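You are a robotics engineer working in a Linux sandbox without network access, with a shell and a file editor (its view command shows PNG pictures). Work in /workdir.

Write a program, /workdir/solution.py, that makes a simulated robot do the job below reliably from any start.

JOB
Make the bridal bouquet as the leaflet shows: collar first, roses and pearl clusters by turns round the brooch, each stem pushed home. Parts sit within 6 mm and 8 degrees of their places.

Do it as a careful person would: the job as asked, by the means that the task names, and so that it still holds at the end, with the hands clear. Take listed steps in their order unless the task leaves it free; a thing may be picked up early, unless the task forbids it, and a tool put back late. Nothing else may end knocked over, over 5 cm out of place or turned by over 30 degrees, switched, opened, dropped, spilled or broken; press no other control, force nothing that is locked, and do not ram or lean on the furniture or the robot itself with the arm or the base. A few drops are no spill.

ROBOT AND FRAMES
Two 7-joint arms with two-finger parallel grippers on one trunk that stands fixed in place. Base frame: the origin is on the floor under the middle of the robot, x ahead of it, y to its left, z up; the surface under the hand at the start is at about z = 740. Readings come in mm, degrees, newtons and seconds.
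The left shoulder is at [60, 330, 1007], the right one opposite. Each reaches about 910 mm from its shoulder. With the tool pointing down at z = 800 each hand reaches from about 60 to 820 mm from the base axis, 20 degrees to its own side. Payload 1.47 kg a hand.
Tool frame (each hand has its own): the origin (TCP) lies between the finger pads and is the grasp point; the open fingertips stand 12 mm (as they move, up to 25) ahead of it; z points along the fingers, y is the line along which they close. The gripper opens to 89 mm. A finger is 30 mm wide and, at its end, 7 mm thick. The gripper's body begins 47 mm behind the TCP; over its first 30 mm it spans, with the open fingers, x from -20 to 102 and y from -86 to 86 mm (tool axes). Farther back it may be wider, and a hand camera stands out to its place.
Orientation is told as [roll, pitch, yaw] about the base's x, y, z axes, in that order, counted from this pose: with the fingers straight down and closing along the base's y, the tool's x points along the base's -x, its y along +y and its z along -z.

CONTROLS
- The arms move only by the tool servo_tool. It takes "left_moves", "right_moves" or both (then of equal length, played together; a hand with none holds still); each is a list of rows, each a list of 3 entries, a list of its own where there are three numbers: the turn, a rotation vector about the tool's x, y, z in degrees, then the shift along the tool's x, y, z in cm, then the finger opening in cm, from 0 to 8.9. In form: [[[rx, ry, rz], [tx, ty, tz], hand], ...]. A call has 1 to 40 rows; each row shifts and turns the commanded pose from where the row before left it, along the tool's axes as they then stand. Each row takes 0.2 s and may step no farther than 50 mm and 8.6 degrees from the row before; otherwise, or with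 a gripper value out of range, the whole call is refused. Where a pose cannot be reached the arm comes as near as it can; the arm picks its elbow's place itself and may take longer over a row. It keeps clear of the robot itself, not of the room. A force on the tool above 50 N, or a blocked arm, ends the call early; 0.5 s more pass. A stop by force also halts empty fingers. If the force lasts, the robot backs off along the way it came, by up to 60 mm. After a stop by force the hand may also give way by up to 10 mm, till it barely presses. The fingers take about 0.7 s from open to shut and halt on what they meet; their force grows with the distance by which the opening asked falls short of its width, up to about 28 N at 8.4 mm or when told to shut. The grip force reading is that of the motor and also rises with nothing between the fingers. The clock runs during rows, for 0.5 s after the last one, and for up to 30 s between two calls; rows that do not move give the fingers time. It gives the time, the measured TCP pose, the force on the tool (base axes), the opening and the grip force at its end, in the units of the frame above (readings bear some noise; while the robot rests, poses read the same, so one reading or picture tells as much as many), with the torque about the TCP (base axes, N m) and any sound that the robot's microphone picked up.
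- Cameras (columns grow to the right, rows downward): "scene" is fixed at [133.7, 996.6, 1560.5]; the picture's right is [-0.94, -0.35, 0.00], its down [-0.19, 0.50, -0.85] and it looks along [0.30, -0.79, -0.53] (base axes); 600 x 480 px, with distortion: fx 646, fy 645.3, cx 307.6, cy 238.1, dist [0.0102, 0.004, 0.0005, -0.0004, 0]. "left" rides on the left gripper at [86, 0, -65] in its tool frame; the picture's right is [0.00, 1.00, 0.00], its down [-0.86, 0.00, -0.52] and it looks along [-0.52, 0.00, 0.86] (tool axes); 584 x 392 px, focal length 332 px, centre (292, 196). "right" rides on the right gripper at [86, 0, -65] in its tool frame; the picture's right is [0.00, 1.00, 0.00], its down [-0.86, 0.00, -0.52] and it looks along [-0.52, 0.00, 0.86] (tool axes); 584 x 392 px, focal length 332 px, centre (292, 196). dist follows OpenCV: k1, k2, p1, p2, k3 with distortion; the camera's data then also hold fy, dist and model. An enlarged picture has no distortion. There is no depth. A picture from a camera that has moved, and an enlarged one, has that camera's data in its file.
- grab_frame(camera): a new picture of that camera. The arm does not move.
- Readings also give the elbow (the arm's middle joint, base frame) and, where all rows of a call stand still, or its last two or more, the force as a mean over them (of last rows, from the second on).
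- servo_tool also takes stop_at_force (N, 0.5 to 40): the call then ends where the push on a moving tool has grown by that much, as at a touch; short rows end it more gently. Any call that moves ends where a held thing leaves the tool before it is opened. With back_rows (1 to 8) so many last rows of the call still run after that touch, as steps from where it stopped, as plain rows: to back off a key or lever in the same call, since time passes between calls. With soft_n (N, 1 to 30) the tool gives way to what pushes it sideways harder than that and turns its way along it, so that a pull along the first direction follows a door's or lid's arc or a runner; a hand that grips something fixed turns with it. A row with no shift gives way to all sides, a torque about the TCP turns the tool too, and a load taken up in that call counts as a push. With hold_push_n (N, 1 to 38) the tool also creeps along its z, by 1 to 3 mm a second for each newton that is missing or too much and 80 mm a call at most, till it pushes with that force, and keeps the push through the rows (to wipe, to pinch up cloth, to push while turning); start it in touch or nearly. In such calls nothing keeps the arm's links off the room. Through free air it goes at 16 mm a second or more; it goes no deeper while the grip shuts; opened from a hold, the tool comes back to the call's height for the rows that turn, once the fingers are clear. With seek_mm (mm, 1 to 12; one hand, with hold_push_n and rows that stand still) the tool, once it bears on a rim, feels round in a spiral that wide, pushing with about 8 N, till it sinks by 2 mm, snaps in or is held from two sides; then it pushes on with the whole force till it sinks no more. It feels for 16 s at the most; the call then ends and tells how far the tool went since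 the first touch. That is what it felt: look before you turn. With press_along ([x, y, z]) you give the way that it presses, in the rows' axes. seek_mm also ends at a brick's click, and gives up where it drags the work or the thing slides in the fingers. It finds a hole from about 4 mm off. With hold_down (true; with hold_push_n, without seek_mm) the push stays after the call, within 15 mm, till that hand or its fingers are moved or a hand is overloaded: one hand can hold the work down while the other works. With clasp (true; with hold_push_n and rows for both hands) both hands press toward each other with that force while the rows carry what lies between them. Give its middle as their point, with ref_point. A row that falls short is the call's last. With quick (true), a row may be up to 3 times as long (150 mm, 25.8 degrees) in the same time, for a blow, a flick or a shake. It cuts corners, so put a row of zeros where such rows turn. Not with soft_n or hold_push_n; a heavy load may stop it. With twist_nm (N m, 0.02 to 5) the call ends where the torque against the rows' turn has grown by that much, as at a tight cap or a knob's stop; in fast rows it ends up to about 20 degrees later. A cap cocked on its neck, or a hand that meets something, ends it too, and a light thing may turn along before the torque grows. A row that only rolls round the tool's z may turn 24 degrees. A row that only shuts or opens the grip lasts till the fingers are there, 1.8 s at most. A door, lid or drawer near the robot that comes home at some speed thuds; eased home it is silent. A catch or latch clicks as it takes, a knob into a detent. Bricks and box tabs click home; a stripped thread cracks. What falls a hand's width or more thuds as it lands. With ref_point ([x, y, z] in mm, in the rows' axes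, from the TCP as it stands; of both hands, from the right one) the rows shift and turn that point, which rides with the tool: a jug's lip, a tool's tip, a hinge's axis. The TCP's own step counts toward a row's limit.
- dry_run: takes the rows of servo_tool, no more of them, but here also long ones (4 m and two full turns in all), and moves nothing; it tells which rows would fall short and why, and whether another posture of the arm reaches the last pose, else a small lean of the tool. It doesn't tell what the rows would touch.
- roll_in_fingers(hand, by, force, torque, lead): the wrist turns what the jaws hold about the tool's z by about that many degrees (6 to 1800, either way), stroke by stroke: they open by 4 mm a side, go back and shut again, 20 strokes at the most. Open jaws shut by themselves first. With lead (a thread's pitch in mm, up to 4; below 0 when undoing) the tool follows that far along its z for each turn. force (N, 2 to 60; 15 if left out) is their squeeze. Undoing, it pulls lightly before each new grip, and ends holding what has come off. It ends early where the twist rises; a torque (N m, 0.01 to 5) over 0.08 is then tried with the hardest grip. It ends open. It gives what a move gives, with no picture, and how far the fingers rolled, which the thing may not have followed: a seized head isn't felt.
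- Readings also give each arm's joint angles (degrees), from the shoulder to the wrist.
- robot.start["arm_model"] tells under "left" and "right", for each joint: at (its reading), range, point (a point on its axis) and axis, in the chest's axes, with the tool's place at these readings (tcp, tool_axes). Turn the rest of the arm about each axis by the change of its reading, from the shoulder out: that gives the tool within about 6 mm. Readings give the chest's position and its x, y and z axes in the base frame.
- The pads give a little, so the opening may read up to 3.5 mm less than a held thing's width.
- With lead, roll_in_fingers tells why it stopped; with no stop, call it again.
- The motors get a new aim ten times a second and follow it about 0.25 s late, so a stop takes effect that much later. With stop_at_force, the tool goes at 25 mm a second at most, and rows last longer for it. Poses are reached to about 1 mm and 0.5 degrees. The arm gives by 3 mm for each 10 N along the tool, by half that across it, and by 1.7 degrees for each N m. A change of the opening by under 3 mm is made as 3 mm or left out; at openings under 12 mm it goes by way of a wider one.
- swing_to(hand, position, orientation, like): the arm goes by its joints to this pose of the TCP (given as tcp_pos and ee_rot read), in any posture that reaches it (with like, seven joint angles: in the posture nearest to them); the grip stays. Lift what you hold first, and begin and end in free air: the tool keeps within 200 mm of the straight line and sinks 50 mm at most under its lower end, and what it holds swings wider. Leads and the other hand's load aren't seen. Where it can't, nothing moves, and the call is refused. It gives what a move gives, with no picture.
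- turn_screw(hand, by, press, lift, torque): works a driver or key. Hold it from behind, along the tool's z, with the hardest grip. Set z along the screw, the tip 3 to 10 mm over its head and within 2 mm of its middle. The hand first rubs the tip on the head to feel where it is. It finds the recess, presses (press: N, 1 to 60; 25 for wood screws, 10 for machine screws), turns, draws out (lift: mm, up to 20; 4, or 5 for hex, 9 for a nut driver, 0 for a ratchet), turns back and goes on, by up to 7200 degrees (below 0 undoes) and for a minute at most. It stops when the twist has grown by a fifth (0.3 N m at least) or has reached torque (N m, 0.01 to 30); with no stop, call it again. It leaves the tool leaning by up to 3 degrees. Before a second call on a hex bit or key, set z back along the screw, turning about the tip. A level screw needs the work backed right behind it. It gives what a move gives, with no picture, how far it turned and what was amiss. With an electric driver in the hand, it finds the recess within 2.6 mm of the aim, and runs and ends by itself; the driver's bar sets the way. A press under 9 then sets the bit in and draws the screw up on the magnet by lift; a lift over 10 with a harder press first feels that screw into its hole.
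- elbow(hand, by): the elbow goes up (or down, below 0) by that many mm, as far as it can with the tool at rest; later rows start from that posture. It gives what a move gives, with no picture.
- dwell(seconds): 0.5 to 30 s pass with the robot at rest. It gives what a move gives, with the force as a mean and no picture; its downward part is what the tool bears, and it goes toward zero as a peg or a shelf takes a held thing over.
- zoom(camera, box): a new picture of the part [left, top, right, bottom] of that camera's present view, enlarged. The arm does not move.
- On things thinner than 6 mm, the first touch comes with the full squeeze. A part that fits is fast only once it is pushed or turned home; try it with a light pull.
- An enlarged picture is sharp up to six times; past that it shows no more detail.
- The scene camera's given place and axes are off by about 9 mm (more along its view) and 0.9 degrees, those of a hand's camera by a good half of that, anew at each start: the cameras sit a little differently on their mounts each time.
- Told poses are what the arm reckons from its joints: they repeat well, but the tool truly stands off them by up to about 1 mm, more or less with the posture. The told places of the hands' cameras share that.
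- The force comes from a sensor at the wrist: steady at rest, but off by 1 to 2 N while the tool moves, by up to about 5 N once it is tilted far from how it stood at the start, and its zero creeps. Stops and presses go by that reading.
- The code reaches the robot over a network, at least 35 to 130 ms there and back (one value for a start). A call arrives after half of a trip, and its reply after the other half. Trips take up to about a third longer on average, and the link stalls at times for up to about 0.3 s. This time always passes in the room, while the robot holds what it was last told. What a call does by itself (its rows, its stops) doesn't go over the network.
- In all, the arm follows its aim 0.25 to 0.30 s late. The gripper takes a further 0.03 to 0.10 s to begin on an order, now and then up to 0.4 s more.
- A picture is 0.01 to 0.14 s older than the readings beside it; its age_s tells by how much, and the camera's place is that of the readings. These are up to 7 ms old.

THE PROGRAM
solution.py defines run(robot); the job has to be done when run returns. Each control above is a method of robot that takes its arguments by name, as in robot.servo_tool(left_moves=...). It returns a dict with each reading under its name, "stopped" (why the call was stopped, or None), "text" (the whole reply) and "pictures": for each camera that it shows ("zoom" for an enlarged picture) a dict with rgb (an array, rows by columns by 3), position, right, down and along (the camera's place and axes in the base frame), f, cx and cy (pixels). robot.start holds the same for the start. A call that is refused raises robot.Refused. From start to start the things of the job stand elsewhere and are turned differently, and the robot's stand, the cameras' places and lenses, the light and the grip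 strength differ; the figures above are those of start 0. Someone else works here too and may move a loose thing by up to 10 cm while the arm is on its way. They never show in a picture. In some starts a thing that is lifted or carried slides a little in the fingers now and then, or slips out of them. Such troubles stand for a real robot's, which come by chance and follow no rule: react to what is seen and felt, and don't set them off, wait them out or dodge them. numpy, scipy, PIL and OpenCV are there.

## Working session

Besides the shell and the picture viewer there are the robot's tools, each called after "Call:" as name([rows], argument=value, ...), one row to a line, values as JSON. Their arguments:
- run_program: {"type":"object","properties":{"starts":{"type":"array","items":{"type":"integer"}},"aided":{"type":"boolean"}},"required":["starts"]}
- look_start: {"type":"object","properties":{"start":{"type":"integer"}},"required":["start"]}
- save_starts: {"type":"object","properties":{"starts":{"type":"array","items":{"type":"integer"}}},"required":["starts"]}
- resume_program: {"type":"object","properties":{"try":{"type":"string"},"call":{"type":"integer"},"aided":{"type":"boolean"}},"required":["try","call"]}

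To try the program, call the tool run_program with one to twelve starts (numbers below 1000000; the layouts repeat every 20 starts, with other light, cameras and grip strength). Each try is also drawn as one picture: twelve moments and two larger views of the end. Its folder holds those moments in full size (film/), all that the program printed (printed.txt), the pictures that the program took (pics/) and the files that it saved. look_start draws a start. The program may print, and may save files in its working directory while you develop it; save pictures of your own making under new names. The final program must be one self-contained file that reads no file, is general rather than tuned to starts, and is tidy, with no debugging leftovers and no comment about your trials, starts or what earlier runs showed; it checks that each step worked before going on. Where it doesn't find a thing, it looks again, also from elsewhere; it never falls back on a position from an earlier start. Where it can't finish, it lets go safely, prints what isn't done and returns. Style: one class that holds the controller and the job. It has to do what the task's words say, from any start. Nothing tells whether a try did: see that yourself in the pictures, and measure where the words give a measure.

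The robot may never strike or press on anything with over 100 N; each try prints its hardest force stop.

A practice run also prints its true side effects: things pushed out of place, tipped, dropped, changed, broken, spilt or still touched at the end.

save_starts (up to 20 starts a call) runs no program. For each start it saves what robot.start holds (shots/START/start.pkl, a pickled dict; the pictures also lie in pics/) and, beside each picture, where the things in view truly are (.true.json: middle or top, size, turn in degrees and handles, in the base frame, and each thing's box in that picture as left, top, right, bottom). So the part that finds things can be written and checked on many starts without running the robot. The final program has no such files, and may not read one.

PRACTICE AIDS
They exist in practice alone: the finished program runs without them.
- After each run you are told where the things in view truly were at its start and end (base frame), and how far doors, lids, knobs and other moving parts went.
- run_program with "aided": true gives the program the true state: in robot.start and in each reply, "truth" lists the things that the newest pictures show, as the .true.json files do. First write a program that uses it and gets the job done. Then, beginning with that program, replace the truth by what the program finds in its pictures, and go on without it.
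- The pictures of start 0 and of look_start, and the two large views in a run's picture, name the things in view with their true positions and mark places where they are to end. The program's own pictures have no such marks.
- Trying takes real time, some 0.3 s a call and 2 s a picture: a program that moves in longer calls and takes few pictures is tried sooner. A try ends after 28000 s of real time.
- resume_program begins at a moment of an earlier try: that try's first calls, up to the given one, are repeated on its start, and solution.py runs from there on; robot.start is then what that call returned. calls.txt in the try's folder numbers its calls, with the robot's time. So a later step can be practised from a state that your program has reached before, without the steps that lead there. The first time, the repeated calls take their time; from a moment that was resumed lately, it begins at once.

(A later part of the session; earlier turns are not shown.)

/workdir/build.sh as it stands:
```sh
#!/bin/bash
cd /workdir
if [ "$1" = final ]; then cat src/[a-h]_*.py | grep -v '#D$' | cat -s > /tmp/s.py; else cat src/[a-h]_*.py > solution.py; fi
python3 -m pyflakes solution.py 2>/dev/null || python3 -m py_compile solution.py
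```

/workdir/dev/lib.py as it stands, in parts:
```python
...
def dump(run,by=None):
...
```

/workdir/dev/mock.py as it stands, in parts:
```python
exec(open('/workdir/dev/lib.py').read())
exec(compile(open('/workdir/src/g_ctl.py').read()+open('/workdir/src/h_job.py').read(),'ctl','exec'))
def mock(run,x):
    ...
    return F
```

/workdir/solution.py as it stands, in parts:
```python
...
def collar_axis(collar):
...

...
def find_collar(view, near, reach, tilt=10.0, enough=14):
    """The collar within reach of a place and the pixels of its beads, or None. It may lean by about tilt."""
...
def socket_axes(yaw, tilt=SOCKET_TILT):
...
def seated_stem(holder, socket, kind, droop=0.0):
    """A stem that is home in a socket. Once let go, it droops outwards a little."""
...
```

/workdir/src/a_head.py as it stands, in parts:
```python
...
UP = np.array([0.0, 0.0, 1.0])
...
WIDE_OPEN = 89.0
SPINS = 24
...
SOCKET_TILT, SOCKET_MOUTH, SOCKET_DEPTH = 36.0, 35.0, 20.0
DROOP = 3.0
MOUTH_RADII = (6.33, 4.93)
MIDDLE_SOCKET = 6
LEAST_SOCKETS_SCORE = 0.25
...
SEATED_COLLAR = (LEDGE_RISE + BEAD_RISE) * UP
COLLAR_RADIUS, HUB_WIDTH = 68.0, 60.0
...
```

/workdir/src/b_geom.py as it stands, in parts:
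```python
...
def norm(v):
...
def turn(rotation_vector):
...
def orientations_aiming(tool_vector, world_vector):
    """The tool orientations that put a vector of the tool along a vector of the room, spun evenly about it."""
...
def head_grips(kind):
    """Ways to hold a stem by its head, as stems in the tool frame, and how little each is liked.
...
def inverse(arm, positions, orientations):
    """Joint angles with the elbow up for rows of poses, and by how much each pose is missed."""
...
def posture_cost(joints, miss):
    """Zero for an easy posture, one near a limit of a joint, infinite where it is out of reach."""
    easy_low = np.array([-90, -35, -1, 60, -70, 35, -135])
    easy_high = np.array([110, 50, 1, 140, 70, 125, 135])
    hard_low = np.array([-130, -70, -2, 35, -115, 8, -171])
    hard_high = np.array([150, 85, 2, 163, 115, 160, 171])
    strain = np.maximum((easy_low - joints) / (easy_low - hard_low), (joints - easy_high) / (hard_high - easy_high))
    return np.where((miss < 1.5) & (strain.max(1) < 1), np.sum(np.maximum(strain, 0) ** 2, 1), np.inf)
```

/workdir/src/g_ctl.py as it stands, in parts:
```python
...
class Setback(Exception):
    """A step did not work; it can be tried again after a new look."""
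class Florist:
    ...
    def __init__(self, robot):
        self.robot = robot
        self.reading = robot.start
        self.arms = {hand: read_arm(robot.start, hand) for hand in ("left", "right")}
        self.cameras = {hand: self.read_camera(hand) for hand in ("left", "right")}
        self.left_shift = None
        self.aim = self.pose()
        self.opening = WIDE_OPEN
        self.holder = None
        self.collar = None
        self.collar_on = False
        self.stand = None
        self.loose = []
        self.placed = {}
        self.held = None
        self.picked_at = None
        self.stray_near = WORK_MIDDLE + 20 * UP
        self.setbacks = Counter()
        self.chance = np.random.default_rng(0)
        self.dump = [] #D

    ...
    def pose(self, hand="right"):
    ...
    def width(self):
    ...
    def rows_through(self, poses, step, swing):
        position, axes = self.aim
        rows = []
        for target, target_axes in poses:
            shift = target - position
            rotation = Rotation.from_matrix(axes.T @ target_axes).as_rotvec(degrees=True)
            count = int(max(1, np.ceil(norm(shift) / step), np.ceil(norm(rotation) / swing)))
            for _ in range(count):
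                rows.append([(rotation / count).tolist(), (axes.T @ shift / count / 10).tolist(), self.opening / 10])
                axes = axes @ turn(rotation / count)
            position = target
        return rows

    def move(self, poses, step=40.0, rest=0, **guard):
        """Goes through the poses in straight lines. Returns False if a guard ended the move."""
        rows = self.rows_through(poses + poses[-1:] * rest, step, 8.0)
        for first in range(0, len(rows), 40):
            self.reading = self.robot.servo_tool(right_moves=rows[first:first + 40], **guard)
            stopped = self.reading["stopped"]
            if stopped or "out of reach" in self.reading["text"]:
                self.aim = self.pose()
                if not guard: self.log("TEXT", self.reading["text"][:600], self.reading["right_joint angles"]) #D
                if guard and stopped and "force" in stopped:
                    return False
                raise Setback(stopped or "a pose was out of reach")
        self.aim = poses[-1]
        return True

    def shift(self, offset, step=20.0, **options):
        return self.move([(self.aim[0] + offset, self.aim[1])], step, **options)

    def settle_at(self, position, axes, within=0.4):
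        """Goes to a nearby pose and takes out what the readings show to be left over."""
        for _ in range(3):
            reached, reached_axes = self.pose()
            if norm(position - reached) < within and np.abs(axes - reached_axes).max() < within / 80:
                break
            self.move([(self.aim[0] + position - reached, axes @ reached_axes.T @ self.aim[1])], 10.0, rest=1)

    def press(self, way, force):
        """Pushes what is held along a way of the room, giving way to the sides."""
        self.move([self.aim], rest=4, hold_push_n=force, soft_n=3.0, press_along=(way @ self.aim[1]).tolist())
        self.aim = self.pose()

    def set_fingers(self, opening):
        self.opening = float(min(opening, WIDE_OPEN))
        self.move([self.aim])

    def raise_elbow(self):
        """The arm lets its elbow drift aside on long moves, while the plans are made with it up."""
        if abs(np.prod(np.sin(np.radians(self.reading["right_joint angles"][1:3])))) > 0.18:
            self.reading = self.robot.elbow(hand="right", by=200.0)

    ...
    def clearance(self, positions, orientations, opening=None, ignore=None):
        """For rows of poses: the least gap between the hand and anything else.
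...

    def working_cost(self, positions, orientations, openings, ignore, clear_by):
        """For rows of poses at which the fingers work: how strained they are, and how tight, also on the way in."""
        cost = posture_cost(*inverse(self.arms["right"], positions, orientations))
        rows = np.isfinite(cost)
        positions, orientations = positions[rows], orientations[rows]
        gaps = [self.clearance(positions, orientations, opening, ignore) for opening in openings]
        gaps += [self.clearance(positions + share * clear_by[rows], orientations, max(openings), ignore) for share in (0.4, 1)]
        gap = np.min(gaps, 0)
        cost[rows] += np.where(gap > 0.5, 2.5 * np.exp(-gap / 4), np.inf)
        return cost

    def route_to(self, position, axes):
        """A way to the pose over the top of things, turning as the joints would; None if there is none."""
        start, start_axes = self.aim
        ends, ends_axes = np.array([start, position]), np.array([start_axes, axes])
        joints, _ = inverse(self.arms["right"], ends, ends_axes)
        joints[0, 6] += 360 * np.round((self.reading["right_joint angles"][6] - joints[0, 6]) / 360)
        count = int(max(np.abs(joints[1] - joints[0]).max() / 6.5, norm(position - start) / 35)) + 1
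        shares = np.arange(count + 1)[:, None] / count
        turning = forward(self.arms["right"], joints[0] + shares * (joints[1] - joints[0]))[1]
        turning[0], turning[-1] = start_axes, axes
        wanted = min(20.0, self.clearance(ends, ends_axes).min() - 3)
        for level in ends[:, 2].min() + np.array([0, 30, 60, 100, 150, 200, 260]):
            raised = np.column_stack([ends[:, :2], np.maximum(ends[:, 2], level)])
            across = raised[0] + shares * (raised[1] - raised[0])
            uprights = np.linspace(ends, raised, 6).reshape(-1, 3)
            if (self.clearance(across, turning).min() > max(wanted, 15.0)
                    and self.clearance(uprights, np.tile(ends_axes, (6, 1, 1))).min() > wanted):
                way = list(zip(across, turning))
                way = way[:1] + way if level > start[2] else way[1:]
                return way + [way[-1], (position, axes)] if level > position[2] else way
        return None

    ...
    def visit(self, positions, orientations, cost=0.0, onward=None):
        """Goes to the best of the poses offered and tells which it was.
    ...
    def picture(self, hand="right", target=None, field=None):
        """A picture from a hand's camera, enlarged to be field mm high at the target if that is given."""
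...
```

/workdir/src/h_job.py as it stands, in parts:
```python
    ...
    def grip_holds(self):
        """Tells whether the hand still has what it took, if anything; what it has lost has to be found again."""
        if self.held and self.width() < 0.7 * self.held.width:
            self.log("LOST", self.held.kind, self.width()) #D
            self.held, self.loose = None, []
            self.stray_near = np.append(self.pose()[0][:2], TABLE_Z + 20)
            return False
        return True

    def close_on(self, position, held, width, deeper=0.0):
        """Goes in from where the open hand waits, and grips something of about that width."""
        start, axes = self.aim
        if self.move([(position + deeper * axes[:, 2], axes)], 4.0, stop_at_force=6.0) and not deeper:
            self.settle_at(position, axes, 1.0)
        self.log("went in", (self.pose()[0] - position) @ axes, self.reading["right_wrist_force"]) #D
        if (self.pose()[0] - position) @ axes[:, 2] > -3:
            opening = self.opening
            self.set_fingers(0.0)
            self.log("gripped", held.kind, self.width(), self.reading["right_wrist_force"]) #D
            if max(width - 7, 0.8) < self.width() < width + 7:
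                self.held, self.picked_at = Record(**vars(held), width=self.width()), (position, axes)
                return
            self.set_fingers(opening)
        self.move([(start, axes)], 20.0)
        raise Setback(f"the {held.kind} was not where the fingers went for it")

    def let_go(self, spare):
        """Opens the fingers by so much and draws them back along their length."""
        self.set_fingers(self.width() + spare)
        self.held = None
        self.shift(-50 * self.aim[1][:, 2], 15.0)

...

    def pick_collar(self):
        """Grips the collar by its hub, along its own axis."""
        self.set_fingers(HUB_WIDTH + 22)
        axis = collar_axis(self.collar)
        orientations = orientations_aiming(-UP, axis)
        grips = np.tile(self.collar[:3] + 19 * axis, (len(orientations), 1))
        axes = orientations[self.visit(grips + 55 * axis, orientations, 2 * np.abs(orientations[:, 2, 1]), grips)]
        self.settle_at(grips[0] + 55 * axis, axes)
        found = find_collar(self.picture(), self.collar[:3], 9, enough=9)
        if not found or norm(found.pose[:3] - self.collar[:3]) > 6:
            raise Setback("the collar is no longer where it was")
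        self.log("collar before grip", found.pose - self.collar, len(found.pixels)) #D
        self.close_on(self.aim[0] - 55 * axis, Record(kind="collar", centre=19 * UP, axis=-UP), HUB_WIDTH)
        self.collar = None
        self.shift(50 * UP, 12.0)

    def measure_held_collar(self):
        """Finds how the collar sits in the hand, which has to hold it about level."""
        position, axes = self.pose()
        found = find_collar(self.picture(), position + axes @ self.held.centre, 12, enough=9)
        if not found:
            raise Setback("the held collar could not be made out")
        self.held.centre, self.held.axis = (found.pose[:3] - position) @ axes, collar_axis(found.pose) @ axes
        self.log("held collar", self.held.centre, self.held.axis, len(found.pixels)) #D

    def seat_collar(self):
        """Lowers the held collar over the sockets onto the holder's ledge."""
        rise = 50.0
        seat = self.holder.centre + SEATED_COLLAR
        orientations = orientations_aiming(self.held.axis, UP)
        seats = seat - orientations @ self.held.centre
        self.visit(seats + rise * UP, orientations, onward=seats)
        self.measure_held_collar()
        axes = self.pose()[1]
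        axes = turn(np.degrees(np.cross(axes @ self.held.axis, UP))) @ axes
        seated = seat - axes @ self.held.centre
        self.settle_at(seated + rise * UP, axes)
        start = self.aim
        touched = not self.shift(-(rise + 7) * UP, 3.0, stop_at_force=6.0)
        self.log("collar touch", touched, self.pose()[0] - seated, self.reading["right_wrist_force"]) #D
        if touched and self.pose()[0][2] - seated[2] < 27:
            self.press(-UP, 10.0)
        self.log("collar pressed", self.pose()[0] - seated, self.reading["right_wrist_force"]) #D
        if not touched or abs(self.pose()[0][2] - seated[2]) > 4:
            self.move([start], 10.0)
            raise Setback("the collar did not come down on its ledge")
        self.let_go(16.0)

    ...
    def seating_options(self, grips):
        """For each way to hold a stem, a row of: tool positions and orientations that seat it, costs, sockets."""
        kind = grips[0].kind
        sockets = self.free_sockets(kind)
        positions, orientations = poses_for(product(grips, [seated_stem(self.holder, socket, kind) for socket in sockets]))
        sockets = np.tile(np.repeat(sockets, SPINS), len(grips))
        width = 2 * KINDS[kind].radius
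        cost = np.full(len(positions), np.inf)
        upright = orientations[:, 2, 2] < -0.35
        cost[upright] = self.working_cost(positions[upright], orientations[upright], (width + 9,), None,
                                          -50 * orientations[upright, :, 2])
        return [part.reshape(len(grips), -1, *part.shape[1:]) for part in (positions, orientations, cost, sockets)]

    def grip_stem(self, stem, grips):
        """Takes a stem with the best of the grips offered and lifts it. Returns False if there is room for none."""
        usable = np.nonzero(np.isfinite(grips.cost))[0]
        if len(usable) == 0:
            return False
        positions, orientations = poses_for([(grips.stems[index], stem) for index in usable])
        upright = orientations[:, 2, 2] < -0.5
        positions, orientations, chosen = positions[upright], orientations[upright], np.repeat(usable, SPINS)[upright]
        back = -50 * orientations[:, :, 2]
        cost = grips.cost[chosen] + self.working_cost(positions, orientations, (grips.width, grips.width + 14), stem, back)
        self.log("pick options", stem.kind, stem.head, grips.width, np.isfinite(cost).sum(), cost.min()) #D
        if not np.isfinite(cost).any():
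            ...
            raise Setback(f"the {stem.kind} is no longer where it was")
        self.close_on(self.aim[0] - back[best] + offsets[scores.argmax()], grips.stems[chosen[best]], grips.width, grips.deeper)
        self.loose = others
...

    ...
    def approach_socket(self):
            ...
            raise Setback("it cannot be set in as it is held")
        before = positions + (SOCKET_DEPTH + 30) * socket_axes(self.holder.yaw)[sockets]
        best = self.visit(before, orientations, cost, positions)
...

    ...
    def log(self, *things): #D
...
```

```bash
cd /workdir && python3 - <<'E'
p='src/g_ctl.py'; s=open(p).read()
s=s.replace('''        self.aim = self.pose()
        self.opening = WIDE_OPEN''','''        self.opening = WIDE_OPEN''')
s=s.replace("        position, axes = self.aim\n        rows = []","        position, axes = self.pose()\n        rows = []")
s=s.replace("                self.aim = self.pose()\n                if not guard","                if not guard")
s=s.replace('''self.reading["text"][:600]''','''[l for l in self.reading["text"].split("\\n") if "reach" in l or "stop" in l], self.pose()[0]''')
s=s.replace("        self.aim = poses[-1]\n","")
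a=s.index("    def shift(self"); b=s.index("    def raise_elbow")
s=s[:a]+'''    def shift(self, offset, step=20.0, **options):
        position, axes = self.pose()
        return self.move([(position + offset, axes)], step, **options)

    def settle_at(self, position, axes, within=0.4):
        """Goes to a nearby pose and takes out what the readings show to be left over."""
        for _ in range(3):
            reached, reached_axes = self.pose()
            if norm(position - reached) < within and np.abs(axes - reached_axes).max() < within / 80:
                break
            self.move([(position, axes)], 10.0, rest=1)

    def press(self, way, force):
        """Pushes what is held along a way of the room, giving way to the sides."""
        self.move([self.pose()], rest=4, hold_push_n=force, soft_n=3.0, press_along=(way @ self.pose()[1]).tolist())

    def set_fingers(self, opening):
        self.opening = float(min(opening, WIDE_OPEN))
        self.move([self.pose()])

'''+s[b:]
s=s.replace("start, start_axes = self.aim","start, start_axes = self.pose()")
a=s.index("    def working_cost(self"); b=s.index("    def route_to")
s=s[:a]+'''    def working_cost(self, positions, orientations, openings, ignore, *ways_out):
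        """For rows of poses at which the fingers work: how strained they are and how tight, also on the ways out."""
        cost = posture_cost(*inverse(self.arms["right"], positions, orientations))
        rows = np.nonzero(np.isfinite(cost))[0]
        gap = np.min([self.clearance(positions[rows], orientations[rows], opening, ignore) for opening in openings], 0)
        cost[rows[gap < 0.5]] = np.inf
        rows, gap = rows[gap >= 0.5], gap[gap >= 0.5]
        for way in ways_out:
            cost[rows] += posture_cost(*inverse(self.arms["right"], positions[rows] + way[rows], orientations[rows]))
            for share in (0.4, 1):
                gap = np.minimum(gap, self.clearance(positions[rows] + share * way[rows], orientations[rows], max(openings), ignore))
        cost[rows] += np.where(gap > 0.5, 2.5 * np.exp(-gap / 4), np.inf)
        return cost

'''+s[b:]
open(p,'w').write(s)

p='src/h_job.py'; s=open(p).read()
s=s.replace("start, axes = self.aim","start, axes = self.pose()")
s=s.replace("self.shift(-50 * self.aim[1][:, 2], 15.0)","self.shift(-50 * self.pose()[1][:, 2], 15.0)")
s=s.replace("start = self.aim","start = self.pose()")
s=s.replace("self.close_on(self.aim[0] - back[best] + offsets","self.close_on(positions[best] + offsets")
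s=s.replace('''(width + 9,), None,
                                          -50 * orientations[upright, :, 2])''','''(width + 9,), None,
                                          -50 * orientations[upright, :, 2], APPROACH * socket_axes(self.holder.yaw)[sockets[upright]])''')
s=s.replace("before = positions + (SOCKET_DEPTH + 30) * socket_axes","before = positions + APPROACH * socket_axes")
a=s.index("    def pick_collar(self):"); b=s.index("    def measure_held_collar")
s=s[:a]+'''    def pick_collar(self):
        """Grips the collar by its hub, along its own axis or, where the arm is cramped, leaning a little."""
        self.set_fingers(HUB_WIDTH + 22)
        axis = collar_axis(self.collar)
        orientations = np.vstack([orientations_aiming(-turn([0, lean, 0]) @ UP, axis) for lean in (0, 12, -12)])
        leaning = np.repeat([0, 1, 1], SPINS)
        grips = self.collar[:3] + np.outer(19 + 2 * leaning, axis)
        before = grips - 55 * orientations[:, :, 2]
        cost = posture_cost(*inverse(self.arms["right"], grips, orientations)) + 2 * np.abs(orientations[:, 2, 1]) + leaning
        best = self.visit(before, orientations, cost, grips)
        grip, axes = grips[best], orientations[best]
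        self.settle_at(before[best], axes)
        found = find_collar(self.picture(), self.collar[:3], 9, enough=9)
        if not found or norm(found.pose[:3] - self.collar[:3]) > 4:
            raise Setback("the collar is no longer where it was")
        self.log("collar before grip", found.pose - self.collar, len(found.pixels), leaning[best], self.reading["right_joint angles"]) #D
        self.close_on(grip, Record(kind="collar", centre=(self.collar[:3] - grip) @ axes, axis=axis @ axes), HUB_WIDTH)
        self.collar = None
        self.shift(50 * UP, 12.0)

'''+s[b:]
open(p,'w').write(s)
p='src/a_head.py'; s=open(p).read()
s=s.replace("DROOP = 3.0\n","DROOP = 3.0\nAPPROACH = SOCKET_DEPTH + 30.0\n")
open(p,'w').write(s)
p='src/b_geom.py'; s=open(p).read()
s=s.replace("hard_high = np.array([150, 85, 2, 163,","hard_high = np.array([150, 85, 2, 176,")
open(p,'w').write(s)
E
./build.sh; grep -n 'aim\b' solution.py
cat > dev/t19.py <<'E'
exec(open('/workdir/dev/mock.py').read())
x=[x for x in dump('017_start6') if x.by[-1]=='grip_stem'][0]
F=mock('017_start6',x); F.loose=[]; F.stand=None
for c,yaw in (([598,-107],6),([650,-107],6),([690,-107],0),([598,-20],25),([375,-50],-4),([330,-260],10),([527,-262],-11)):
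    F.holder=Record(centre=np.array([*c,823.]),yaw=yaw); F.collar=np.append(F.holder.centre+SEATED_COLLAR,[0,0,0])
    out=[]
    t=time.time()
    for kind in ('rose','pearl cluster'):
        row=[]
        for s in range(6):
            other='rose'
            F.placed={k:seated_stem(F.holder,k,'rose' if (k-s)%2==(kind!='rose') else 'pearl cluster',DROOP) for k in range(6) if k!=s and (kind!='rose' or (k-s)%2==0)}
            g=head_grips(kind); C=F.seating_options(g.stems)[2].min(1)
            row.append((round(float((C+g.cost).min()),2),int(np.isfinite(C).sum())))
        out.append(row)
    F.placed={k:seated_stem(F.holder,k,'rose' if k%2 else 'pearl cluster',DROOP) for k in range(6)}
    g=head_grips('brooch'); C=F.seating_options(g.stems)[2].min(1)
    print(c,*out,(C+g.cost).min().round(2),round(time.time()-t,1),sep='\n   ')
E
python3 dev/t19.py; head -12 runs/017_start20/log.txt | cut -c1-150; grep -A30 -m1 LOST runs/017_start20/log.txt | cut -c1-150|head -24
```

```text
[598, -107]
   [(0.18, 59), (0.07, 73), (0.0, 91), (0.02, 83), (0.0, 86), (0.0, 92)]
   [(0.56, 108), (0.23, 132), (0.11, 132), (0.15, 146), (0.16, 146), (0.13, 138)]
   0.01
   4.2
[650, -107]
   [(0.45, 47), (0.14, 65), (0.0, 89), (0.02, 81), (0.0, 86), (0.02, 90)]
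   [(0.81, 68), (0.31, 112), (0.11, 124), (0.15, 148), (0.16, 142), (0.13, 136)]
   0.01
   3.7
[690, -107]
   [(0.45, 48), (0.22, 57), (0.0, 89), (0.01, 83), (0.0, 84), (0.06, 87)]
   [(0.95, 40), (0.63, 78), (0.16, 126), (0.11, 146), (0.1, 142), (0.12, 134)]
   0.01
   3.5
[598, -20]
   [(0.36, 50), (0.13, 73), (0.0, 88), (0.02, 76), (0.0, 87), (0.07, 84)]
   [(1.05, 82), (0.21, 130), (0.15, 127), (0.13, 146), (0.15, 133), (0.19, 130)]
   0.01
   3.9
[375, -50]
   [(0.02, 91), (0.02, 86), (0.0, 90), (0.02, 90), (0.08, 92), (0.0, 90)]
   [(0.33, 150), (0.09, 150), (0.12, 142), (0.12, 148), (0.35, 146), (0.12, 144)]
   0.01
   5.0
[330, -260]
   [(0.02, 87), (0.0, 91), (0.07, 91), (0.38, 57), (0.11, 92), (0.01, 89)]
   [(0.36, 150), (0.09, 144), (0.2, 138), (0.92, 103), (0.18, 136), (0.09, 138)]
   0.03
   4.2
[527, -262]
   [(0.02, 87), (0.01, 91), (0.0, 92), (0.03, 88), (0.01, 91), (0.0, 92)]
   [(0.39, 148), (0.16, 150), (0.11, 138), (0.18, 146), (0.16, 146), (0.1, 138)]
   0.01
   4.8
6 holder [558.91, -85.53, 823.3] 12.32 0.52 [-5.09, -1.53, 0.0]
30 calibration [2.48, 0.99, -3.76, -0.3, 0.16, 0.04] [512.52, -365.74, 762.62, 0.05, 0.09, 3.25] 0.14
38 collar before grip [0.14, -0.2, 0.16, -0.35, -0.06, -0.11] 28
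42 went in [0.06, -0.1, -0.54] [-0.1, 0.1, -0.1]
43 gripped collar 58.0 [-0.2, -0.1, 0.1]
45 TEXT time_s: 45.1
left_tcp_pos: [439.9, 459.9, 1060.2]
left_ee_rot: [0.2, -54.9, -90.1]
left_wrist_force: [-0.4, -0.7, -1.6]
left_ft_torque: [-0.13, -0.01, 0.03]
left_gripper_width: 88.7
left_gripper_force: 0.1
45 LOST collar 15.1
50 holder [565.3, -82.53, 823.3] 12.29 0.49 [6.39, 3.0, 0.0]
82 calibration [-0.04, -0.08, 0.48, -0.05, 0.04, -0.07] [510.85, -365.72, 762.27, 0.09, 0.2, -4.49] 0.17
89 collar before grip [0.22, 0.26, 0.03, -0.33, -0.18, -0.12] 28
93 went in [0.47, 0.11, -0.5] [0.0, -0.1, 0.1]
95 gripped collar 58.9 [-0.2, -0.1, 0.0]
100 holder [564.95, -82.53, 823.3] 12.21 0.53 [-0.35, 0.0, 0.0]
104 held collar [-1.09, 0.24, 18.51] [-0.0, 0.01, -1.0] 22
111 collar touch True [0.2, 0.97, -0.5] [0.0, -0.4, 0.3]
113 collar pressed [0.4, 1.07, -0.5] [-2.6, -2.3, 10.4]
119 holder [564.71, -82.83, 823.3] 12.29 0.55 [-0.25, -0.3, 0.0]
119 collar check [0.77, 1.27, -0.49, 0.28, 0.32, 2.23]
145   stem rose [492.5, 229.5, 819.0] [0.0, 0.0, 1.0] 0.98
145   stem rose [417.5, 99.0, 819.0] [0.0, 0.0, 1.0] 0.91
145   stem rose [508.31, 45.28, 763.87] [-0.75, -0.64, -0.15] 0.87
145   stem brooch [570.5, 163.5, 843.0] [0.0, 0.0, 1.0] 0.86
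145   stem pearl cluster [492.5, 165.0, 818.0] [0.0, 0.0, 1.0] 0.79
145   stem pearl cluster [417.5, 231.0, 818.0] [0.0, 0.0, 1.0] 0.73
145   stem pearl cluster [417.5, 165.0, 818.0] [0.0, 0.0, 1.0] 0.72
145 pick options rose [508.31, 45.28, 763.87] 38.0 0 inf
145 pick options rose [508.31, 45.28, 763.87] 4.7 95 2.31
157 grip [-41.0, 0.0, 24.5] [1.0, -0.0, 0.0] 2.31 [-9.9, 9.2, -139.4]
157 before grip 0.94 [0.0, 0.0, 0.0]
161 went in [-0.66, 0.94, 9.56] [-0.8, -0.5, 0.0]
```

```bash
cd /workdir && python3 - <<'E'
p='src/h_job.py'; s=open(p).read()
s=s.replace('''        if self.held and self.width() < 0.7 * self.held.width:''','''        if self.held and (self.width() < 0.7 * self.held.width or "left the tool" in (self.reading["stopped"] or "")):''')
open(p,'w').write(s)
E
./build.sh
```

```text
(no output)
```

Call:
run_program(starts=[3,5,6,8,9,10,11,13])

```text
start 3: the program ran to its end; ended at 494 s after 352 calls; force stops 0; side effects: none; picture: runs/018_start3/film.png
truly, at the start (base frame, mm): bouquet holder middle [527.0, -262.0, 799.0], turned -131.0 degrees; pearl collar middle [425.0, -515.0, 761.0], turned 164.0 degrees; satin rose middle [493.0, 31.0, 788.0], turned -122.0 degrees; pearl cluster middle [396.0, 16.0, 791.0], turned -122.0 degrees; satin rose middle [425.0, -79.0, 788.0], turned -122.0 degrees; pearl cluster middle [459.0, -23.0, 791.0], turned -122.0 degrees; satin rose middle [361.0, -41.0, 788.0], turned -122.0 degrees; pearl cluster middle [430.0, 71.0, 791.0], turned -122.0 degrees; diamond brooch middle [525.0, -66.0, 797.0], turned -122.0 degrees; stem stand middle [460.0, -24.0, 753.0], turned -122.0 degrees; bouquet leaflet middle [794.0, 39.0, 873.0], turned -109.0 degrees; collar stand middle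 [459.0, -493.0, 745.0], turned -89.0 degrees
truly, at the end (base frame, mm): bouquet holder middle [527.0, -262.0, 799.0], turned -131.0 degrees; pearl collar middle [528.0, -262.0, 839.0], turned -165.0 degrees; satin rose middle [493.0, -255.0, 867.0], turned 166.0 degrees; pearl cluster middle [502.0, -290.0, 870.0], turned 122.0 degrees; satin rose middle [538.0, -295.0, 868.0], turned 86.0 degrees; pearl cluster middle [515.0, -227.0, 870.0], turned 106.0 degrees; satin rose middle [550.0, -236.0, 867.0], turned -45.0 degrees; pearl cluster middle [563.0, -269.0, 870.0], turned -126.0 degrees; diamond brooch middle [529.0, -263.0, 889.0], turned -152.0 degrees; stem stand middle [460.0, -25.0, 753.0], turned -122.0 degrees; bouquet leaflet middle [794.0, 39.0, 873.0], turned -109.0 degrees
Setback with the pearl cluster: the pearl cluster slid in the fingers.
Setback with the pearl cluster: the pearl cluster slid in the fingers.
The bouquet is made.

start 5: the program ran to its end; ended at 429 s after 341 calls; force stops 0; side effects: none; picture: runs/018_start5/film.png
truly, at the start (base frame, mm): bouquet holder middle [493.0, -194.0, 799.0], turned 83.0 degrees; pearl collar middle [547.0, -477.0, 761.0], turned 131.0 degrees; satin rose middle [494.0, 79.0, 788.0], turned -90.0 degrees; pearl cluster middle [419.0, 15.0, 791.0], turned -90.0 degrees; satin rose middle [494.0, -51.0, 788.0], turned -90.0 degrees; pearl cluster middle [494.0, 16.0, 791.0], turned -90.0 degrees; satin rose middle [420.0, -51.0, 788.0], turned -90.0 degrees; pearl cluster middle [419.0, 80.0, 791.0], turned -90.0 degrees; diamond brooch middle [572.0, 14.0, 797.0], turned -90.0 degrees; stem stand middle [495.0, 15.0, 753.0], turned -90.0 degrees; collar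 stand middle [513.0, -504.0, 745.0], turned -98.0 degrees
truly, at the end (base frame, mm): bouquet holder middle [494.0, -194.0, 799.0], turned 83.0 degrees; pearl collar middle [494.0, -194.0, 839.0], turned 162.0 degrees; satin rose middle [526.0, -180.0, 867.0], turned -51.0 degrees; pearl cluster middle [523.0, -216.0, 870.0], turned -151.0 degrees; satin rose middle [489.0, -228.0, 868.0], turned -157.0 degrees; pearl cluster middle [498.0, -157.0, 870.0], turned -69.0 degrees; satin rose middle [465.0, -173.0, 867.0], turned -32.0 degrees; pearl cluster middle [459.0, -208.0, 870.0], turned 95.0 degrees; diamond brooch middle [496.0, -194.0, 889.0], turned -60.0 degrees; stem stand middle [495.0, 15.0, 753.0], turned -90.0 degrees
Setback with the rose: the rose slid in the fingers.
The bouquet is made.

start 6: the program ran to its end; ended at 608 s after 441 calls; force stops 0; side effects: none; picture: runs/018_start6/film.png
truly, at the start (base frame, mm): bouquet holder middle [598.0, -107.0, 799.0], turned -114.0 degrees; pearl collar middle [489.0, -367.0, 761.0], turned 171.0 degrees; satin rose middle [571.0, 196.0, 788.0], turned -97.0 degrees; pearl cluster middle [489.0, 139.0, 791.0], turned -96.0 degrees; satin rose middle [556.0, 66.0, 788.0], turned -96.0 degrees; pearl cluster middle [564.0, 132.0, 791.0], turned -97.0 degrees; satin rose middle [482.0, 74.0, 788.0], turned -96.0 degrees; pearl cluster middle [496.0, 205.0, 791.0], turned -97.0 degrees; diamond brooch middle [641.0, 122.0, 797.0], turned -97.0 degrees; stem stand middle [565.0, 131.0, 753.0], turned -96.0 degrees; collar stand middle [542.0, -309.0, 745.0], turned -108.0 degrees
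truly, at the end (base frame, mm): bouquet holder middle [598.0, -107.0, 799.0], turned -114.0 degrees; pearl collar middle [599.0, -108.0, 839.0], turned -144.0 degrees; satin rose middle [633.0, -104.0, 868.0], turned -82.0 degrees; pearl cluster middle [620.0, -137.0, 870.0], turned -157.0 degrees; satin rose middle [578.0, -79.0, 868.0], turned -176.0 degrees; pearl cluster middle [562.0, -110.0, 870.0], turned -143.0 degrees; satin rose middle [584.0, -139.0, 868.0], turned 46.0 degrees; pearl cluster middle [613.0, -73.0, 870.0], turned 115.0 degrees; diamond brooch middle [600.0, -106.0, 889.0], turned -97.0 degrees; collar stand middle [542.0, -309.0, 745.0], turned -108.0 degrees; stem stand middle [565.0, 131.0, 753.0], turned -97.0 degrees
Setback with the rose: the rose is no longer where it was.
Setback with the rose: the rose is no longer where it was.
Setback with the pearl cluster: the pearl cluster slid in the fingers.
Setback with the pearl cluster: the pearl cluster slid in the fingers.
Setback with the pearl cluster: the pearl cluster slid in the fingers.
Setback with the pearl cluster: the pearl cluster slid in the fingers.
The bouquet is made.

start 8: the program ran to its end; ended at 870 s after 564 calls; force stops 0; side effects: none; picture: runs/018_start8/film.png
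truly, at the start (base frame, mm): bouquet holder middle [529.0, -215.0, 799.0], turned -104.0 degrees; pearl collar middle [537.0, -473.0, 761.0], turned 125.0 degrees; satin rose middle [544.0, 129.0, 788.0], turned -90.0 degrees; pearl cluster middle [469.0, 65.0, 791.0], turned -90.0 degrees; satin rose middle [544.0, -1.0, 788.0], turned -90.0 degrees; pearl cluster middle [544.0, 66.0, 791.0], turned -90.0 degrees; satin rose middle [470.0, -1.0, 788.0], turned -90.0 degrees; pearl cluster middle [469.0, 130.0, 791.0], turned -90.0 degrees; diamond brooch middle [622.0, 64.0, 797.0], turned -90.0 degrees; stem stand middle [545.0, 65.0, 753.0], turned -90.0 degrees
truly, at the end (base frame, mm): bouquet holder middle [530.0, -215.0, 799.0], turned -104.0 degrees; pearl collar middle [529.0, -215.0, 839.0], turned -162.0 degrees; satin rose middle [496.0, -224.0, 867.0], turned 116.0 degrees; pearl cluster middle [521.0, -251.0, 870.0], turned 125.0 degrees; satin rose middle [539.0, -181.0, 867.0], turned 176.0 degrees; pearl cluster middle [504.0, -189.0, 870.0], turned -153.0 degrees; satin rose middle [555.0, -240.0, 867.0], turned 89.0 degrees; pearl cluster middle [693.0, -254.0, 773.0], turned -171.0 degrees; diamond brooch middle [622.0, 64.0, 797.0], turned -90.0 degrees; stem stand middle [545.0, 65.0, 753.0], turned -90.0 degrees; collar stand middle [588.0, -402.0, 745.0], turned -108.0 degrees
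Setback with the rose: the rose did not go home in its socket.
Setback with the pearl cluster: the pearl cluster slid in the fingers.
Setback with the pearl cluster: the pearl cluster slid in the fingers.
Setback with the pearl cluster: the pearl cluster slid in the fingers.
Setback with the pearl cluster: the pearl cluster slid in the fingers.
Setback with the pearl cluster: the pearl cluster slid in the fingers.
Setback with the pearl cluster: the pearl cluster slid in the fingers.
Setback with the pearl cluster: the pearl cluster slid in the fingers.
Setback with the pearl cluster: stopped in row 8 (right hand): the held thing left the tool; the commanded pose is now the measured one.
Setback with the pearl cluster: no pearl cluster is to be seen.
Not done: pearl cluster, brooch.

start 9: the program ran to its end; ended at 467 s after 347 calls; force stops 0; side effects: none; picture: runs/018_start9/film.png
truly, at the start (base frame, mm): bouquet holder middle [375.0, -50.0, 799.0], turned -4.0 degrees; pearl collar middle [319.0, -260.0, 761.0], turned 56.0 degrees; satin rose middle [425.0, 242.0, 788.0], turned -109.0 degrees; pearl cluster middle [333.0, 205.0, 791.0], turned -109.0 degrees; satin rose middle [384.0, 120.0, 788.0], turned -109.0 degrees; pearl cluster middle [405.0, 182.0, 791.0], turned -109.0 degrees; satin rose middle [312.0, 144.0, 788.0], turned -109.0 degrees; pearl cluster middle [355.0, 268.0, 791.0], turned -109.0 degrees; diamond brooch middle [478.0, 156.0, 797.0], turned -109.0 degrees; stem stand middle [406.0, 181.0, 753.0], turned -109.0 degrees; bouquet leaflet middle [691.0, 189.0, 873.0], turned -88.0 degrees; collar stand middle [363.0, -270.0, 745.0], turned -69.0 degrees
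truly, at the end (base frame, mm): bouquet holder middle [375.0, -50.0, 799.0], turned -4.0 degrees; pearl collar middle [375.0, -49.0, 839.0], turned 83.0 degrees; satin rose middle [340.0, -48.0, 867.0], turned 137.0 degrees; pearl cluster middle [412.0, -53.0, 870.0], turned 114.0 degrees; satin rose middle [391.0, -81.0, 867.0], turned 74.0 degrees; pearl cluster middle [359.0, -17.0, 870.0], turned 121.0 degrees; satin rose middle [395.0, -20.0, 867.0], turned 136.0 degrees; pearl cluster middle [355.0, -81.0, 870.0], turned 17.0 degrees; diamond brooch middle [377.0, -49.0, 890.0], turned -63.0 degrees; collar stand middle [363.0, -270.0, 745.0], turned -69.0 degrees; stem stand middle [406.0, 181.0, 753.0], turned -109.0 degrees; bouquet leaflet middle [691.0, 189.0, 873.0], turned -88.0 degrees
The bouquet is made.

start 10: the program ran to its end; ended at 462 s after 332 calls; force stops 0; side effects: none; picture: runs/018_start10/film.png
truly, at the start (base frame, mm): bouquet holder middle [473.0, -84.0, 799.0], turned -143.0 degrees; pearl collar middle [421.0, -395.0, 761.0], turned 94.0 degrees; satin rose middle [445.0, 193.0, 788.0], turned -89.0 degrees; pearl cluster middle [371.0, 127.0, 791.0], turned -89.0 degrees; satin rose middle [447.0, 63.0, 788.0], turned -89.0 degrees; pearl cluster middle [445.0, 129.0, 791.0], turned -89.0 degrees; satin rose middle [373.0, 62.0, 788.0], turned -89.0 degrees; pearl cluster middle [369.0, 193.0, 791.0], turned -89.0 degrees; diamond brooch middle [524.0, 129.0, 797.0], turned -89.0 degrees; stem stand middle [447.0, 129.0, 753.0], turned -89.0 degrees; collar stand middle [441.0, -327.0, 745.0], turned -98.0 degrees; bouquet leaflet middle [776.0, 197.0, 873.0], turned -82.0 degrees
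truly, at the end (base frame, mm): bouquet holder middle [474.0, -84.0, 799.0], turned -142.0 degrees; pearl collar middle [475.0, -84.0, 839.0], turned 139.0 degrees; satin rose middle [501.0, -63.0, 868.0], turned -50.0 degrees; pearl cluster middle [469.0, -48.0, 870.0], turned -21.0 degrees; satin rose middle [478.0, -119.0, 867.0], turned 67.0 degrees; pearl cluster middle [508.0, -99.0, 870.0], turned 145.0 degrees; satin rose middle [441.0, -71.0, 868.0], turned -177.0 degrees; pearl cluster middle [445.0, -107.0, 870.0], turned 90.0 degrees; diamond brooch middle [475.0, -85.0, 890.0], turned -44.0 degrees; collar stand middle [441.0, -327.0, 745.0], turned -98.0 degrees; stem stand middle [447.0, 129.0, 753.0], turned -89.0 degrees
The bouquet is made.

start 11: the program ran to its end; ended at 419 s after 315 calls; force stops 0; side effects: none; picture: runs/018_start11/film.png
truly, at the start (base frame, mm): bouquet holder middle [466.0, -107.0, 799.0], turned -170.0 degrees; pearl collar middle [377.0, -384.0, 759.0], turned -40.0 degrees; satin rose middle [396.0, 213.0, 788.0], turned -90.0 degrees; pearl cluster middle [321.0, 149.0, 791.0], turned -90.0 degrees; satin rose middle [396.0, 83.0, 788.0], turned -90.0 degrees; pearl cluster middle [396.0, 149.0, 791.0], turned -90.0 degrees; satin rose middle [322.0, 82.0, 788.0], turned -90.0 degrees; pearl cluster middle [320.0, 214.0, 791.0], turned -90.0 degrees; diamond brooch middle [474.0, 148.0, 797.0], turned -90.0 degrees; stem stand middle [397.0, 148.0, 753.0], turned -90.0 degrees; collar stand middle [411.0, -299.0, 745.0], turned -104.0 degrees
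truly, at the end (base frame, mm): bouquet holder middle [467.0, -107.0, 799.0], turned -170.0 degrees; pearl collar middle [467.0, -106.0, 839.0], turned 20.0 degrees; satin rose middle [501.0, -101.0, 867.0], turned -68.0 degrees; pearl cluster middle [490.0, -135.0, 870.0], turned -170.0 degrees; satin rose middle [444.0, -80.0, 867.0], turned 171.0 degrees; pearl cluster middle [479.0, -72.0, 870.0], turned -110.0 degrees; satin rose middle [455.0, -140.0, 867.0], turned 5.0 degrees; pearl cluster middle [430.0, -113.0, 870.0], turned -116.0 degrees; diamond brooch middle [469.0, -107.0, 889.0], turned 105.0 degrees; collar stand middle [411.0, -299.0, 745.0], turned -104.0 degrees; stem stand middle [397.0, 148.0, 753.0], turned -90.0 degrees; bouquet leaflet middle [739.0, 235.0, 873.0], turned -87.0 degrees
The bouquet is made.

start 13: the program ran to its end; ended at 422 s after 323 calls; force stops 0; side effects: none; picture: runs/018_start13/film.png
truly, at the start (base frame, mm): bouquet holder middle [384.0, -161.0, 799.0], turned -146.0 degrees; pearl collar middle [374.0, -497.0, 759.0], turned 16.0 degrees; satin rose middle [394.0, 129.0, 788.0], turned -90.0 degrees; pearl cluster middle [319.0, 65.0, 791.0], turned -90.0 degrees; satin rose middle [394.0, -1.0, 788.0], turned -90.0 degrees; pearl cluster middle [394.0, 66.0, 791.0], turned -90.0 degrees; satin rose middle [320.0, -1.0, 788.0], turned -90.0 degrees; pearl cluster middle [319.0, 130.0, 791.0], turned -90.0 degrees; diamond brooch middle [472.0, 64.0, 797.0], turned -90.0 degrees; stem stand middle [395.0, 65.0, 753.0], turned -90.0 degrees; collar stand middle [428.0, -411.0, 745.0], turned -96.0 degrees; bouquet leaflet middle [720.0, 145.0, 873.0], turned -96.0 degrees
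truly, at the end (base frame, mm): bouquet holder middle [384.0, -161.0, 799.0], turned -146.0 degrees; pearl collar middle [384.0, -161.0, 839.0], turned 91.0 degrees; satin rose middle [355.0, -180.0, 867.0], turned 166.0 degrees; pearl cluster middle [387.0, -198.0, 870.0], turned 157.0 degrees; satin rose middle [415.0, -176.0, 867.0], turned 106.0 degrees; pearl cluster middle [414.0, -139.0, 870.0], turned -140.0 degrees; satin rose middle [381.0, -126.0, 868.0], turned -22.0 degrees; pearl cluster middle [351.0, -145.0, 870.0], turned 142.0 degrees; diamond brooch middle [386.0, -162.0, 889.0], turned 120.0 degrees; collar stand middle [428.0, -411.0, 745.0], turned -96.0 degrees; stem stand middle [395.0, 65.0, 753.0], turned -90.0 degrees
The bouquet is made.
```

```bash
cd /workdir && grep -v '  stem' runs/018_start8/log.txt | sed -n '12,200p' | grep -v 'went in\|before grip\|pick options' | cut -c1-170
```

```text
101 grip [0.0, 0.0, 11.0] [-0.0, -0.0, 1.0] 0.06 [-0.1, 0.4, -44.8]
108 gripped rose 36.5 [-0.2, 0.1, -0.3]
114 held stem 0 1 1 [-2.67, 1.3, 84.9] [-2.49, 0.38, 11.91] [-7.47, -0.23, -2.51] 0.93 2.54
122 held stem 180 2 2 [-1.89, 0.97, 83.64] [-2.42, 0.3, 10.65] [-8.34, -0.43, -1.34] 1.04 0.35
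125 socket 5 0.01 [-3.8, -36.4, 142.2] [9.9, 41.1, -24.4, 67.3, 34.9, 106.6, 26.0]
125 mouths [-0.15, -0.11, 0.07] 0.63
128 slide check [-0.27, -0.07, -0.72]
133 stem touch True 0.52 [1.1, 0.1, 1.4]
134 stem pressed 0.44 [-0.45, -0.12, 0.71] [4.0, -4.5, 10.3]
144 holder [529.38, -215.27, 822.77] 16.47 0.56 [0.14, 0.17, 0.0]
147   check 0 {5: 0.6}
156 grip [0.0, 0.0, 11.0] [-0.0, -0.0, 1.0] 0.02 [-0.2, -0.1, 90.1]
161 gripped rose 37.7 [0.3, -0.6, -0.1]
173 held stem 0 1 1 [-1.51, -0.44, 82.26] [1.02, 0.27, 9.31] [-8.37, -0.43, -1.37] 0.28 0.55
176 socket 1 0.04 [-35.4, -0.5, -17.9] [35.8, 35.6, -4.9, 73.5, -20.0, 98.2, -128.8]
176 mouths [0.19, -0.23, 0.33] 0.51
180 slide check [-0.39, -0.04, 0.64]
184 stem touch True 0.36 [0.0, -0.6, -1.0]
186 stem pressed 0.15 [0.35, -0.01, 0.14] [0.6, 5.7, 11.3]
194 holder [529.61, -215.53, 822.77] 16.52 0.52 [0.22, -0.26, 0.0]
197   check 0 {5: 0.58, 1: 0.62}
206 grip [0.0, 0.0, 11.0] [0.41, -0.0, 0.91] 0.11 [0.2, -24.1, -45.0]
212 gripped rose 36.5 [0.6, -0.5, -1.1]
219 held stem 0 1 1 [28.58, 0.82, 78.26] [-0.85, 0.34, 11.46] [-8.37, -0.43, -1.37] 0.14 0.57
224 socket 3 0.03 [5.5, 11.6, -154.2] [9.8, -20.4, 4.6, 144.8, -2.1, 43.1, -9.6]
224 mouths [-0.4, 0.39, -0.1] 0.61
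228 slide check [-1.31, -0.58, 0.24]
232 stem touch True 3.29 [1.3, -0.3, 1.2]
233 stem pressed 3.15 [-0.46, -0.7, 3.42] [-6.1, -3.4, 10.4]
235 SETBACK rose the rose did not go home in its socket
242 held stem 0 1 1 [30.97, 0.34, 79.36] [-0.18, 0.24, 13.34] [-8.84, -0.38, -0.44] 1.11 3.4
250 held stem 180 2 2 [30.72, 0.1, 80.04] [-1.03, 0.28, 14.31] [-8.34, -0.13, -1.07] 1.04 0.82
255 held stem 180 3 3 [30.64, -0.0, 80.82] [-1.21, 0.26, 15.14] [-8.22, -1.32, -2.11] 1.03 0.38
259 socket 3 0.02 [-19.8, 4.6, 165.1] [14.5, -20.0, -8.9, 144.2, 19.5, 45.9, 7.4]
259 mouths [-0.2, 0.74, 0.3] 0.65
262 slide check [-0.48, -0.24, -0.82]
267 stem touch True -0.2 [-0.1, 0.2, 0.1]
268 stem pressed -0.32 [1.26, -0.7, 0.34] [-9.3, -2.0, 10.6]
276 holder [529.51, -215.43, 822.77] 16.39 0.54 [-0.1, 0.1, 0.0]
278   check 0 {5: 0.53, 1: 0.62, 3: 0.6}
288 grip [0.0, 0.0, 11.0] [0.21, -0.0, 0.98] 0.1 [0.0, -12.0, -59.7]
293 gripped pearl cluster 34.5 [0.0, -0.3, -0.5]
299 held stem 0 1 1 [13.6, 1.46, 82.02] [-0.29, 0.25, 11.38] [-8.19, -1.32, -2.08] 0.2 0.56
309 socket 4 0.09 [-37.7, -11.1, 170.0] [6.9, 6.9, -21.5, 118.1, 40.9, 74.9, -18.9]
309 mouths [0.19, 0.31, 0.27] 0.64
313 slide check [-1.17, -0.33, -0.76]
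317 stem touch True -0.53 [1.0, -0.4, 0.5]
319 stem pressed -0.67 [1.98, -0.65, -0.95] [-2.6, -6.0, 9.8]
327 holder [529.55, -215.46, 822.77] 16.4 0.55 [0.04, -0.03, 0.0]
329   check 0 {5: 0.55, 1: 0.57, 3: 0.58, 4: 0.45}
341 grip [0.0, 0.0, 11.0] [0.21, -0.0, 0.98] 0.1 [-0.1, -12.2, -60.1]
346 gripped pearl cluster 33.9 [-0.3, -0.5, -0.5]
352 held stem 0 1 1 [13.18, 1.18, 82.13] [0.75, 0.4, 11.22] [-8.16, -1.32, -2.06] 0.19 0.56
355 socket 2 0.35 [-37.2, -14.5, 44.2] [26.3, -12.7, 9.0, 142.9, -52.5, 42.8, -146.2]
355 mouths [0.23, 0.07, 0.32] 0.55
359 slide check [-2.13, 0.41, -0.07]
359 SETBACK pearl cluster the pearl cluster slid in the fingers
364 held stem 0 1 1 [13.46, 0.97, 81.83] [0.93, 0.28, 10.93] [-8.15, -1.32, -2.05] 0.06 0.55
370 socket 2 0.08 [36.2, -11.0, -135.6] [35.0, 1.1, 5.4, 124.6, -40.3, 68.3, 12.6]
370 mouths [0.0, 0.24, -0.32] 0.54
374 slide check [-0.25, -0.27, -0.22]
378 stem touch True 0.32 [0.5, -0.8, -0.8]
380 stem pressed -0.08 [1.72, 1.68, -0.04] [-5.4, 3.0, 9.0]
387 holder [529.67, -215.47, 822.77] 16.5 0.54 [0.13, -0.02, 0.0]
389   check 0 {5: 0.56, 1: 0.51, 3: 0.59, 4: 0.44, 2: 0.46}
399 grip [0.0, 0.0, 11.0] [0.74, -0.0, 0.67] 0.34 [0.1, -48.0, 105.0]
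406 gripped pearl cluster 33.1 [0.1, 0.4, 1.6]
423 held stem 0 1 1 [59.67, -0.17, 61.21] [5.78, 0.42, 13.47] [-8.14, -1.32, -2.04] 0.96 0.59
428 socket 0 0.11 [-42.7, -32.6, -34.1] [28.7, 44.9, 5.5, 64.9, -43.9, 104.2, -96.9]
428 mouths [0.0, 0.0, 0.0] 0.0
433 holder [528.68, -214.62, 822.77] 16.41 0.55 [-0.99, 0.86, 0.0]
441 slide check [-0.91, -0.34, -20.05]
441 SETBACK pearl cluster the pearl cluster slid in the fingers
448 held stem 0 1 1 [65.72, -0.65, 60.15] [11.26, 0.36, 13.07] [-8.1, -1.32, -2.03] 0.91 0.59
453 socket 0 0.12 [-42.4, -32.8, -33.4] [28.0, 44.7, 6.6, 64.9, -45.1, 103.9, -97.2]
453 mouths [0.0, 0.0, 0.0] 0.0
457 holder [528.86, -214.67, 822.77] 16.47 0.56 [0.18, -0.05, 0.0]
463 slide check [-0.41, -0.26, -17.85]
463 SETBACK pearl cluster the pearl cluster slid in the fingers
470 held stem 0 1 1 [68.11, -0.68, 60.44] [13.47, 0.41, 13.56] [-8.09, -1.32, -2.02] 0.37 0.59
474 socket 0 0.3 [-35.5, -26.8, -25.0] [21.9, 33.3, 11.2, 80.7, -44.5, 89.7, -104.1]
474 mouths [0.0, 0.0, 0.0] 0.0
477 holder [528.19, -215.3, 822.77] 16.42 0.56 [-0.67, -0.63, 0.0]
485 slide check [-0.24, -0.03, -17.74]
485 SETBACK pearl cluster the pearl cluster slid in the fingers
491 held stem 0 1 1 [70.36, -0.46, 60.47] [15.33, 0.46, 14.06] [-8.11, -1.32, -2.03] 0.31 0.58
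495 socket 0 0.27 [-35.3, -27.2, -24.8] [21.5, 32.8, 11.7, 81.3, -45.0, 89.4, -103.8]
495 mouths [0.0, 0.0, 0.0] 0.0
501 holder [529.26, -214.61, 822.77] 16.47 0.54 [1.07, 0.69, 0.0]
510 slide check [-0.41, -0.15, -14.78]
510 SETBACK pearl cluster the pearl cluster slid in the fingers
516 held stem 0 1 1 [67.92, -0.36, 73.89] [20.67, 0.3, 19.57] [-8.14, -1.32, -2.03] 0.92 0.6
520 socket 0 0.11 [-33.7, -20.1, -30.3] [20.4, 38.5, 11.1, 69.3, -38.4, 96.1, -109.2]
520 mouths [0.0, 0.0, 0.0] 0.0
524 holder [528.9, -214.83, 822.77] 16.42 0.55 [-0.35, -0.21, 0.0]
532 slide check [-0.56, -0.16, -4.19]
532 SETBACK pearl cluster the pearl cluster slid in the fingers
538 held stem 0 1 1 [68.28, -0.43, 73.33] [21.23, 0.21, 18.83] [-8.14, -1.32, -2.03] 0.12 0.57
550 socket 0 0.13 [37.3, -22.1, 66.5] [13.9, 50.0, -27.4, 53.8, 49.9, 112.0, 100.9]
550 mouths [0.0, 0.0, 0.0] 0.0
556 holder [530.65, -215.32, 822.77] 16.45 0.55 [1.75, -0.5, 0.0]
564 slide check [0.07, 0.03, -3.05]
564 SETBACK pearl cluster the pearl cluster slid in the fingers
567 TEXT ['stopped in row 8 (right hand): the held thing left the tool; the commanded pose is now the measured one'] [603.9, -162.6, 980.5] [9.0, 39.1, -7.5, 62.8, 32.4, 
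567 LOST pearl cluster 0.0
567 SETBACK pearl cluster stopped in row 8 (right hand): the held thing left the tool; the commanded pose is now the measured one
861 SETBACK pearl cluster no pearl cluster is to be seen
```

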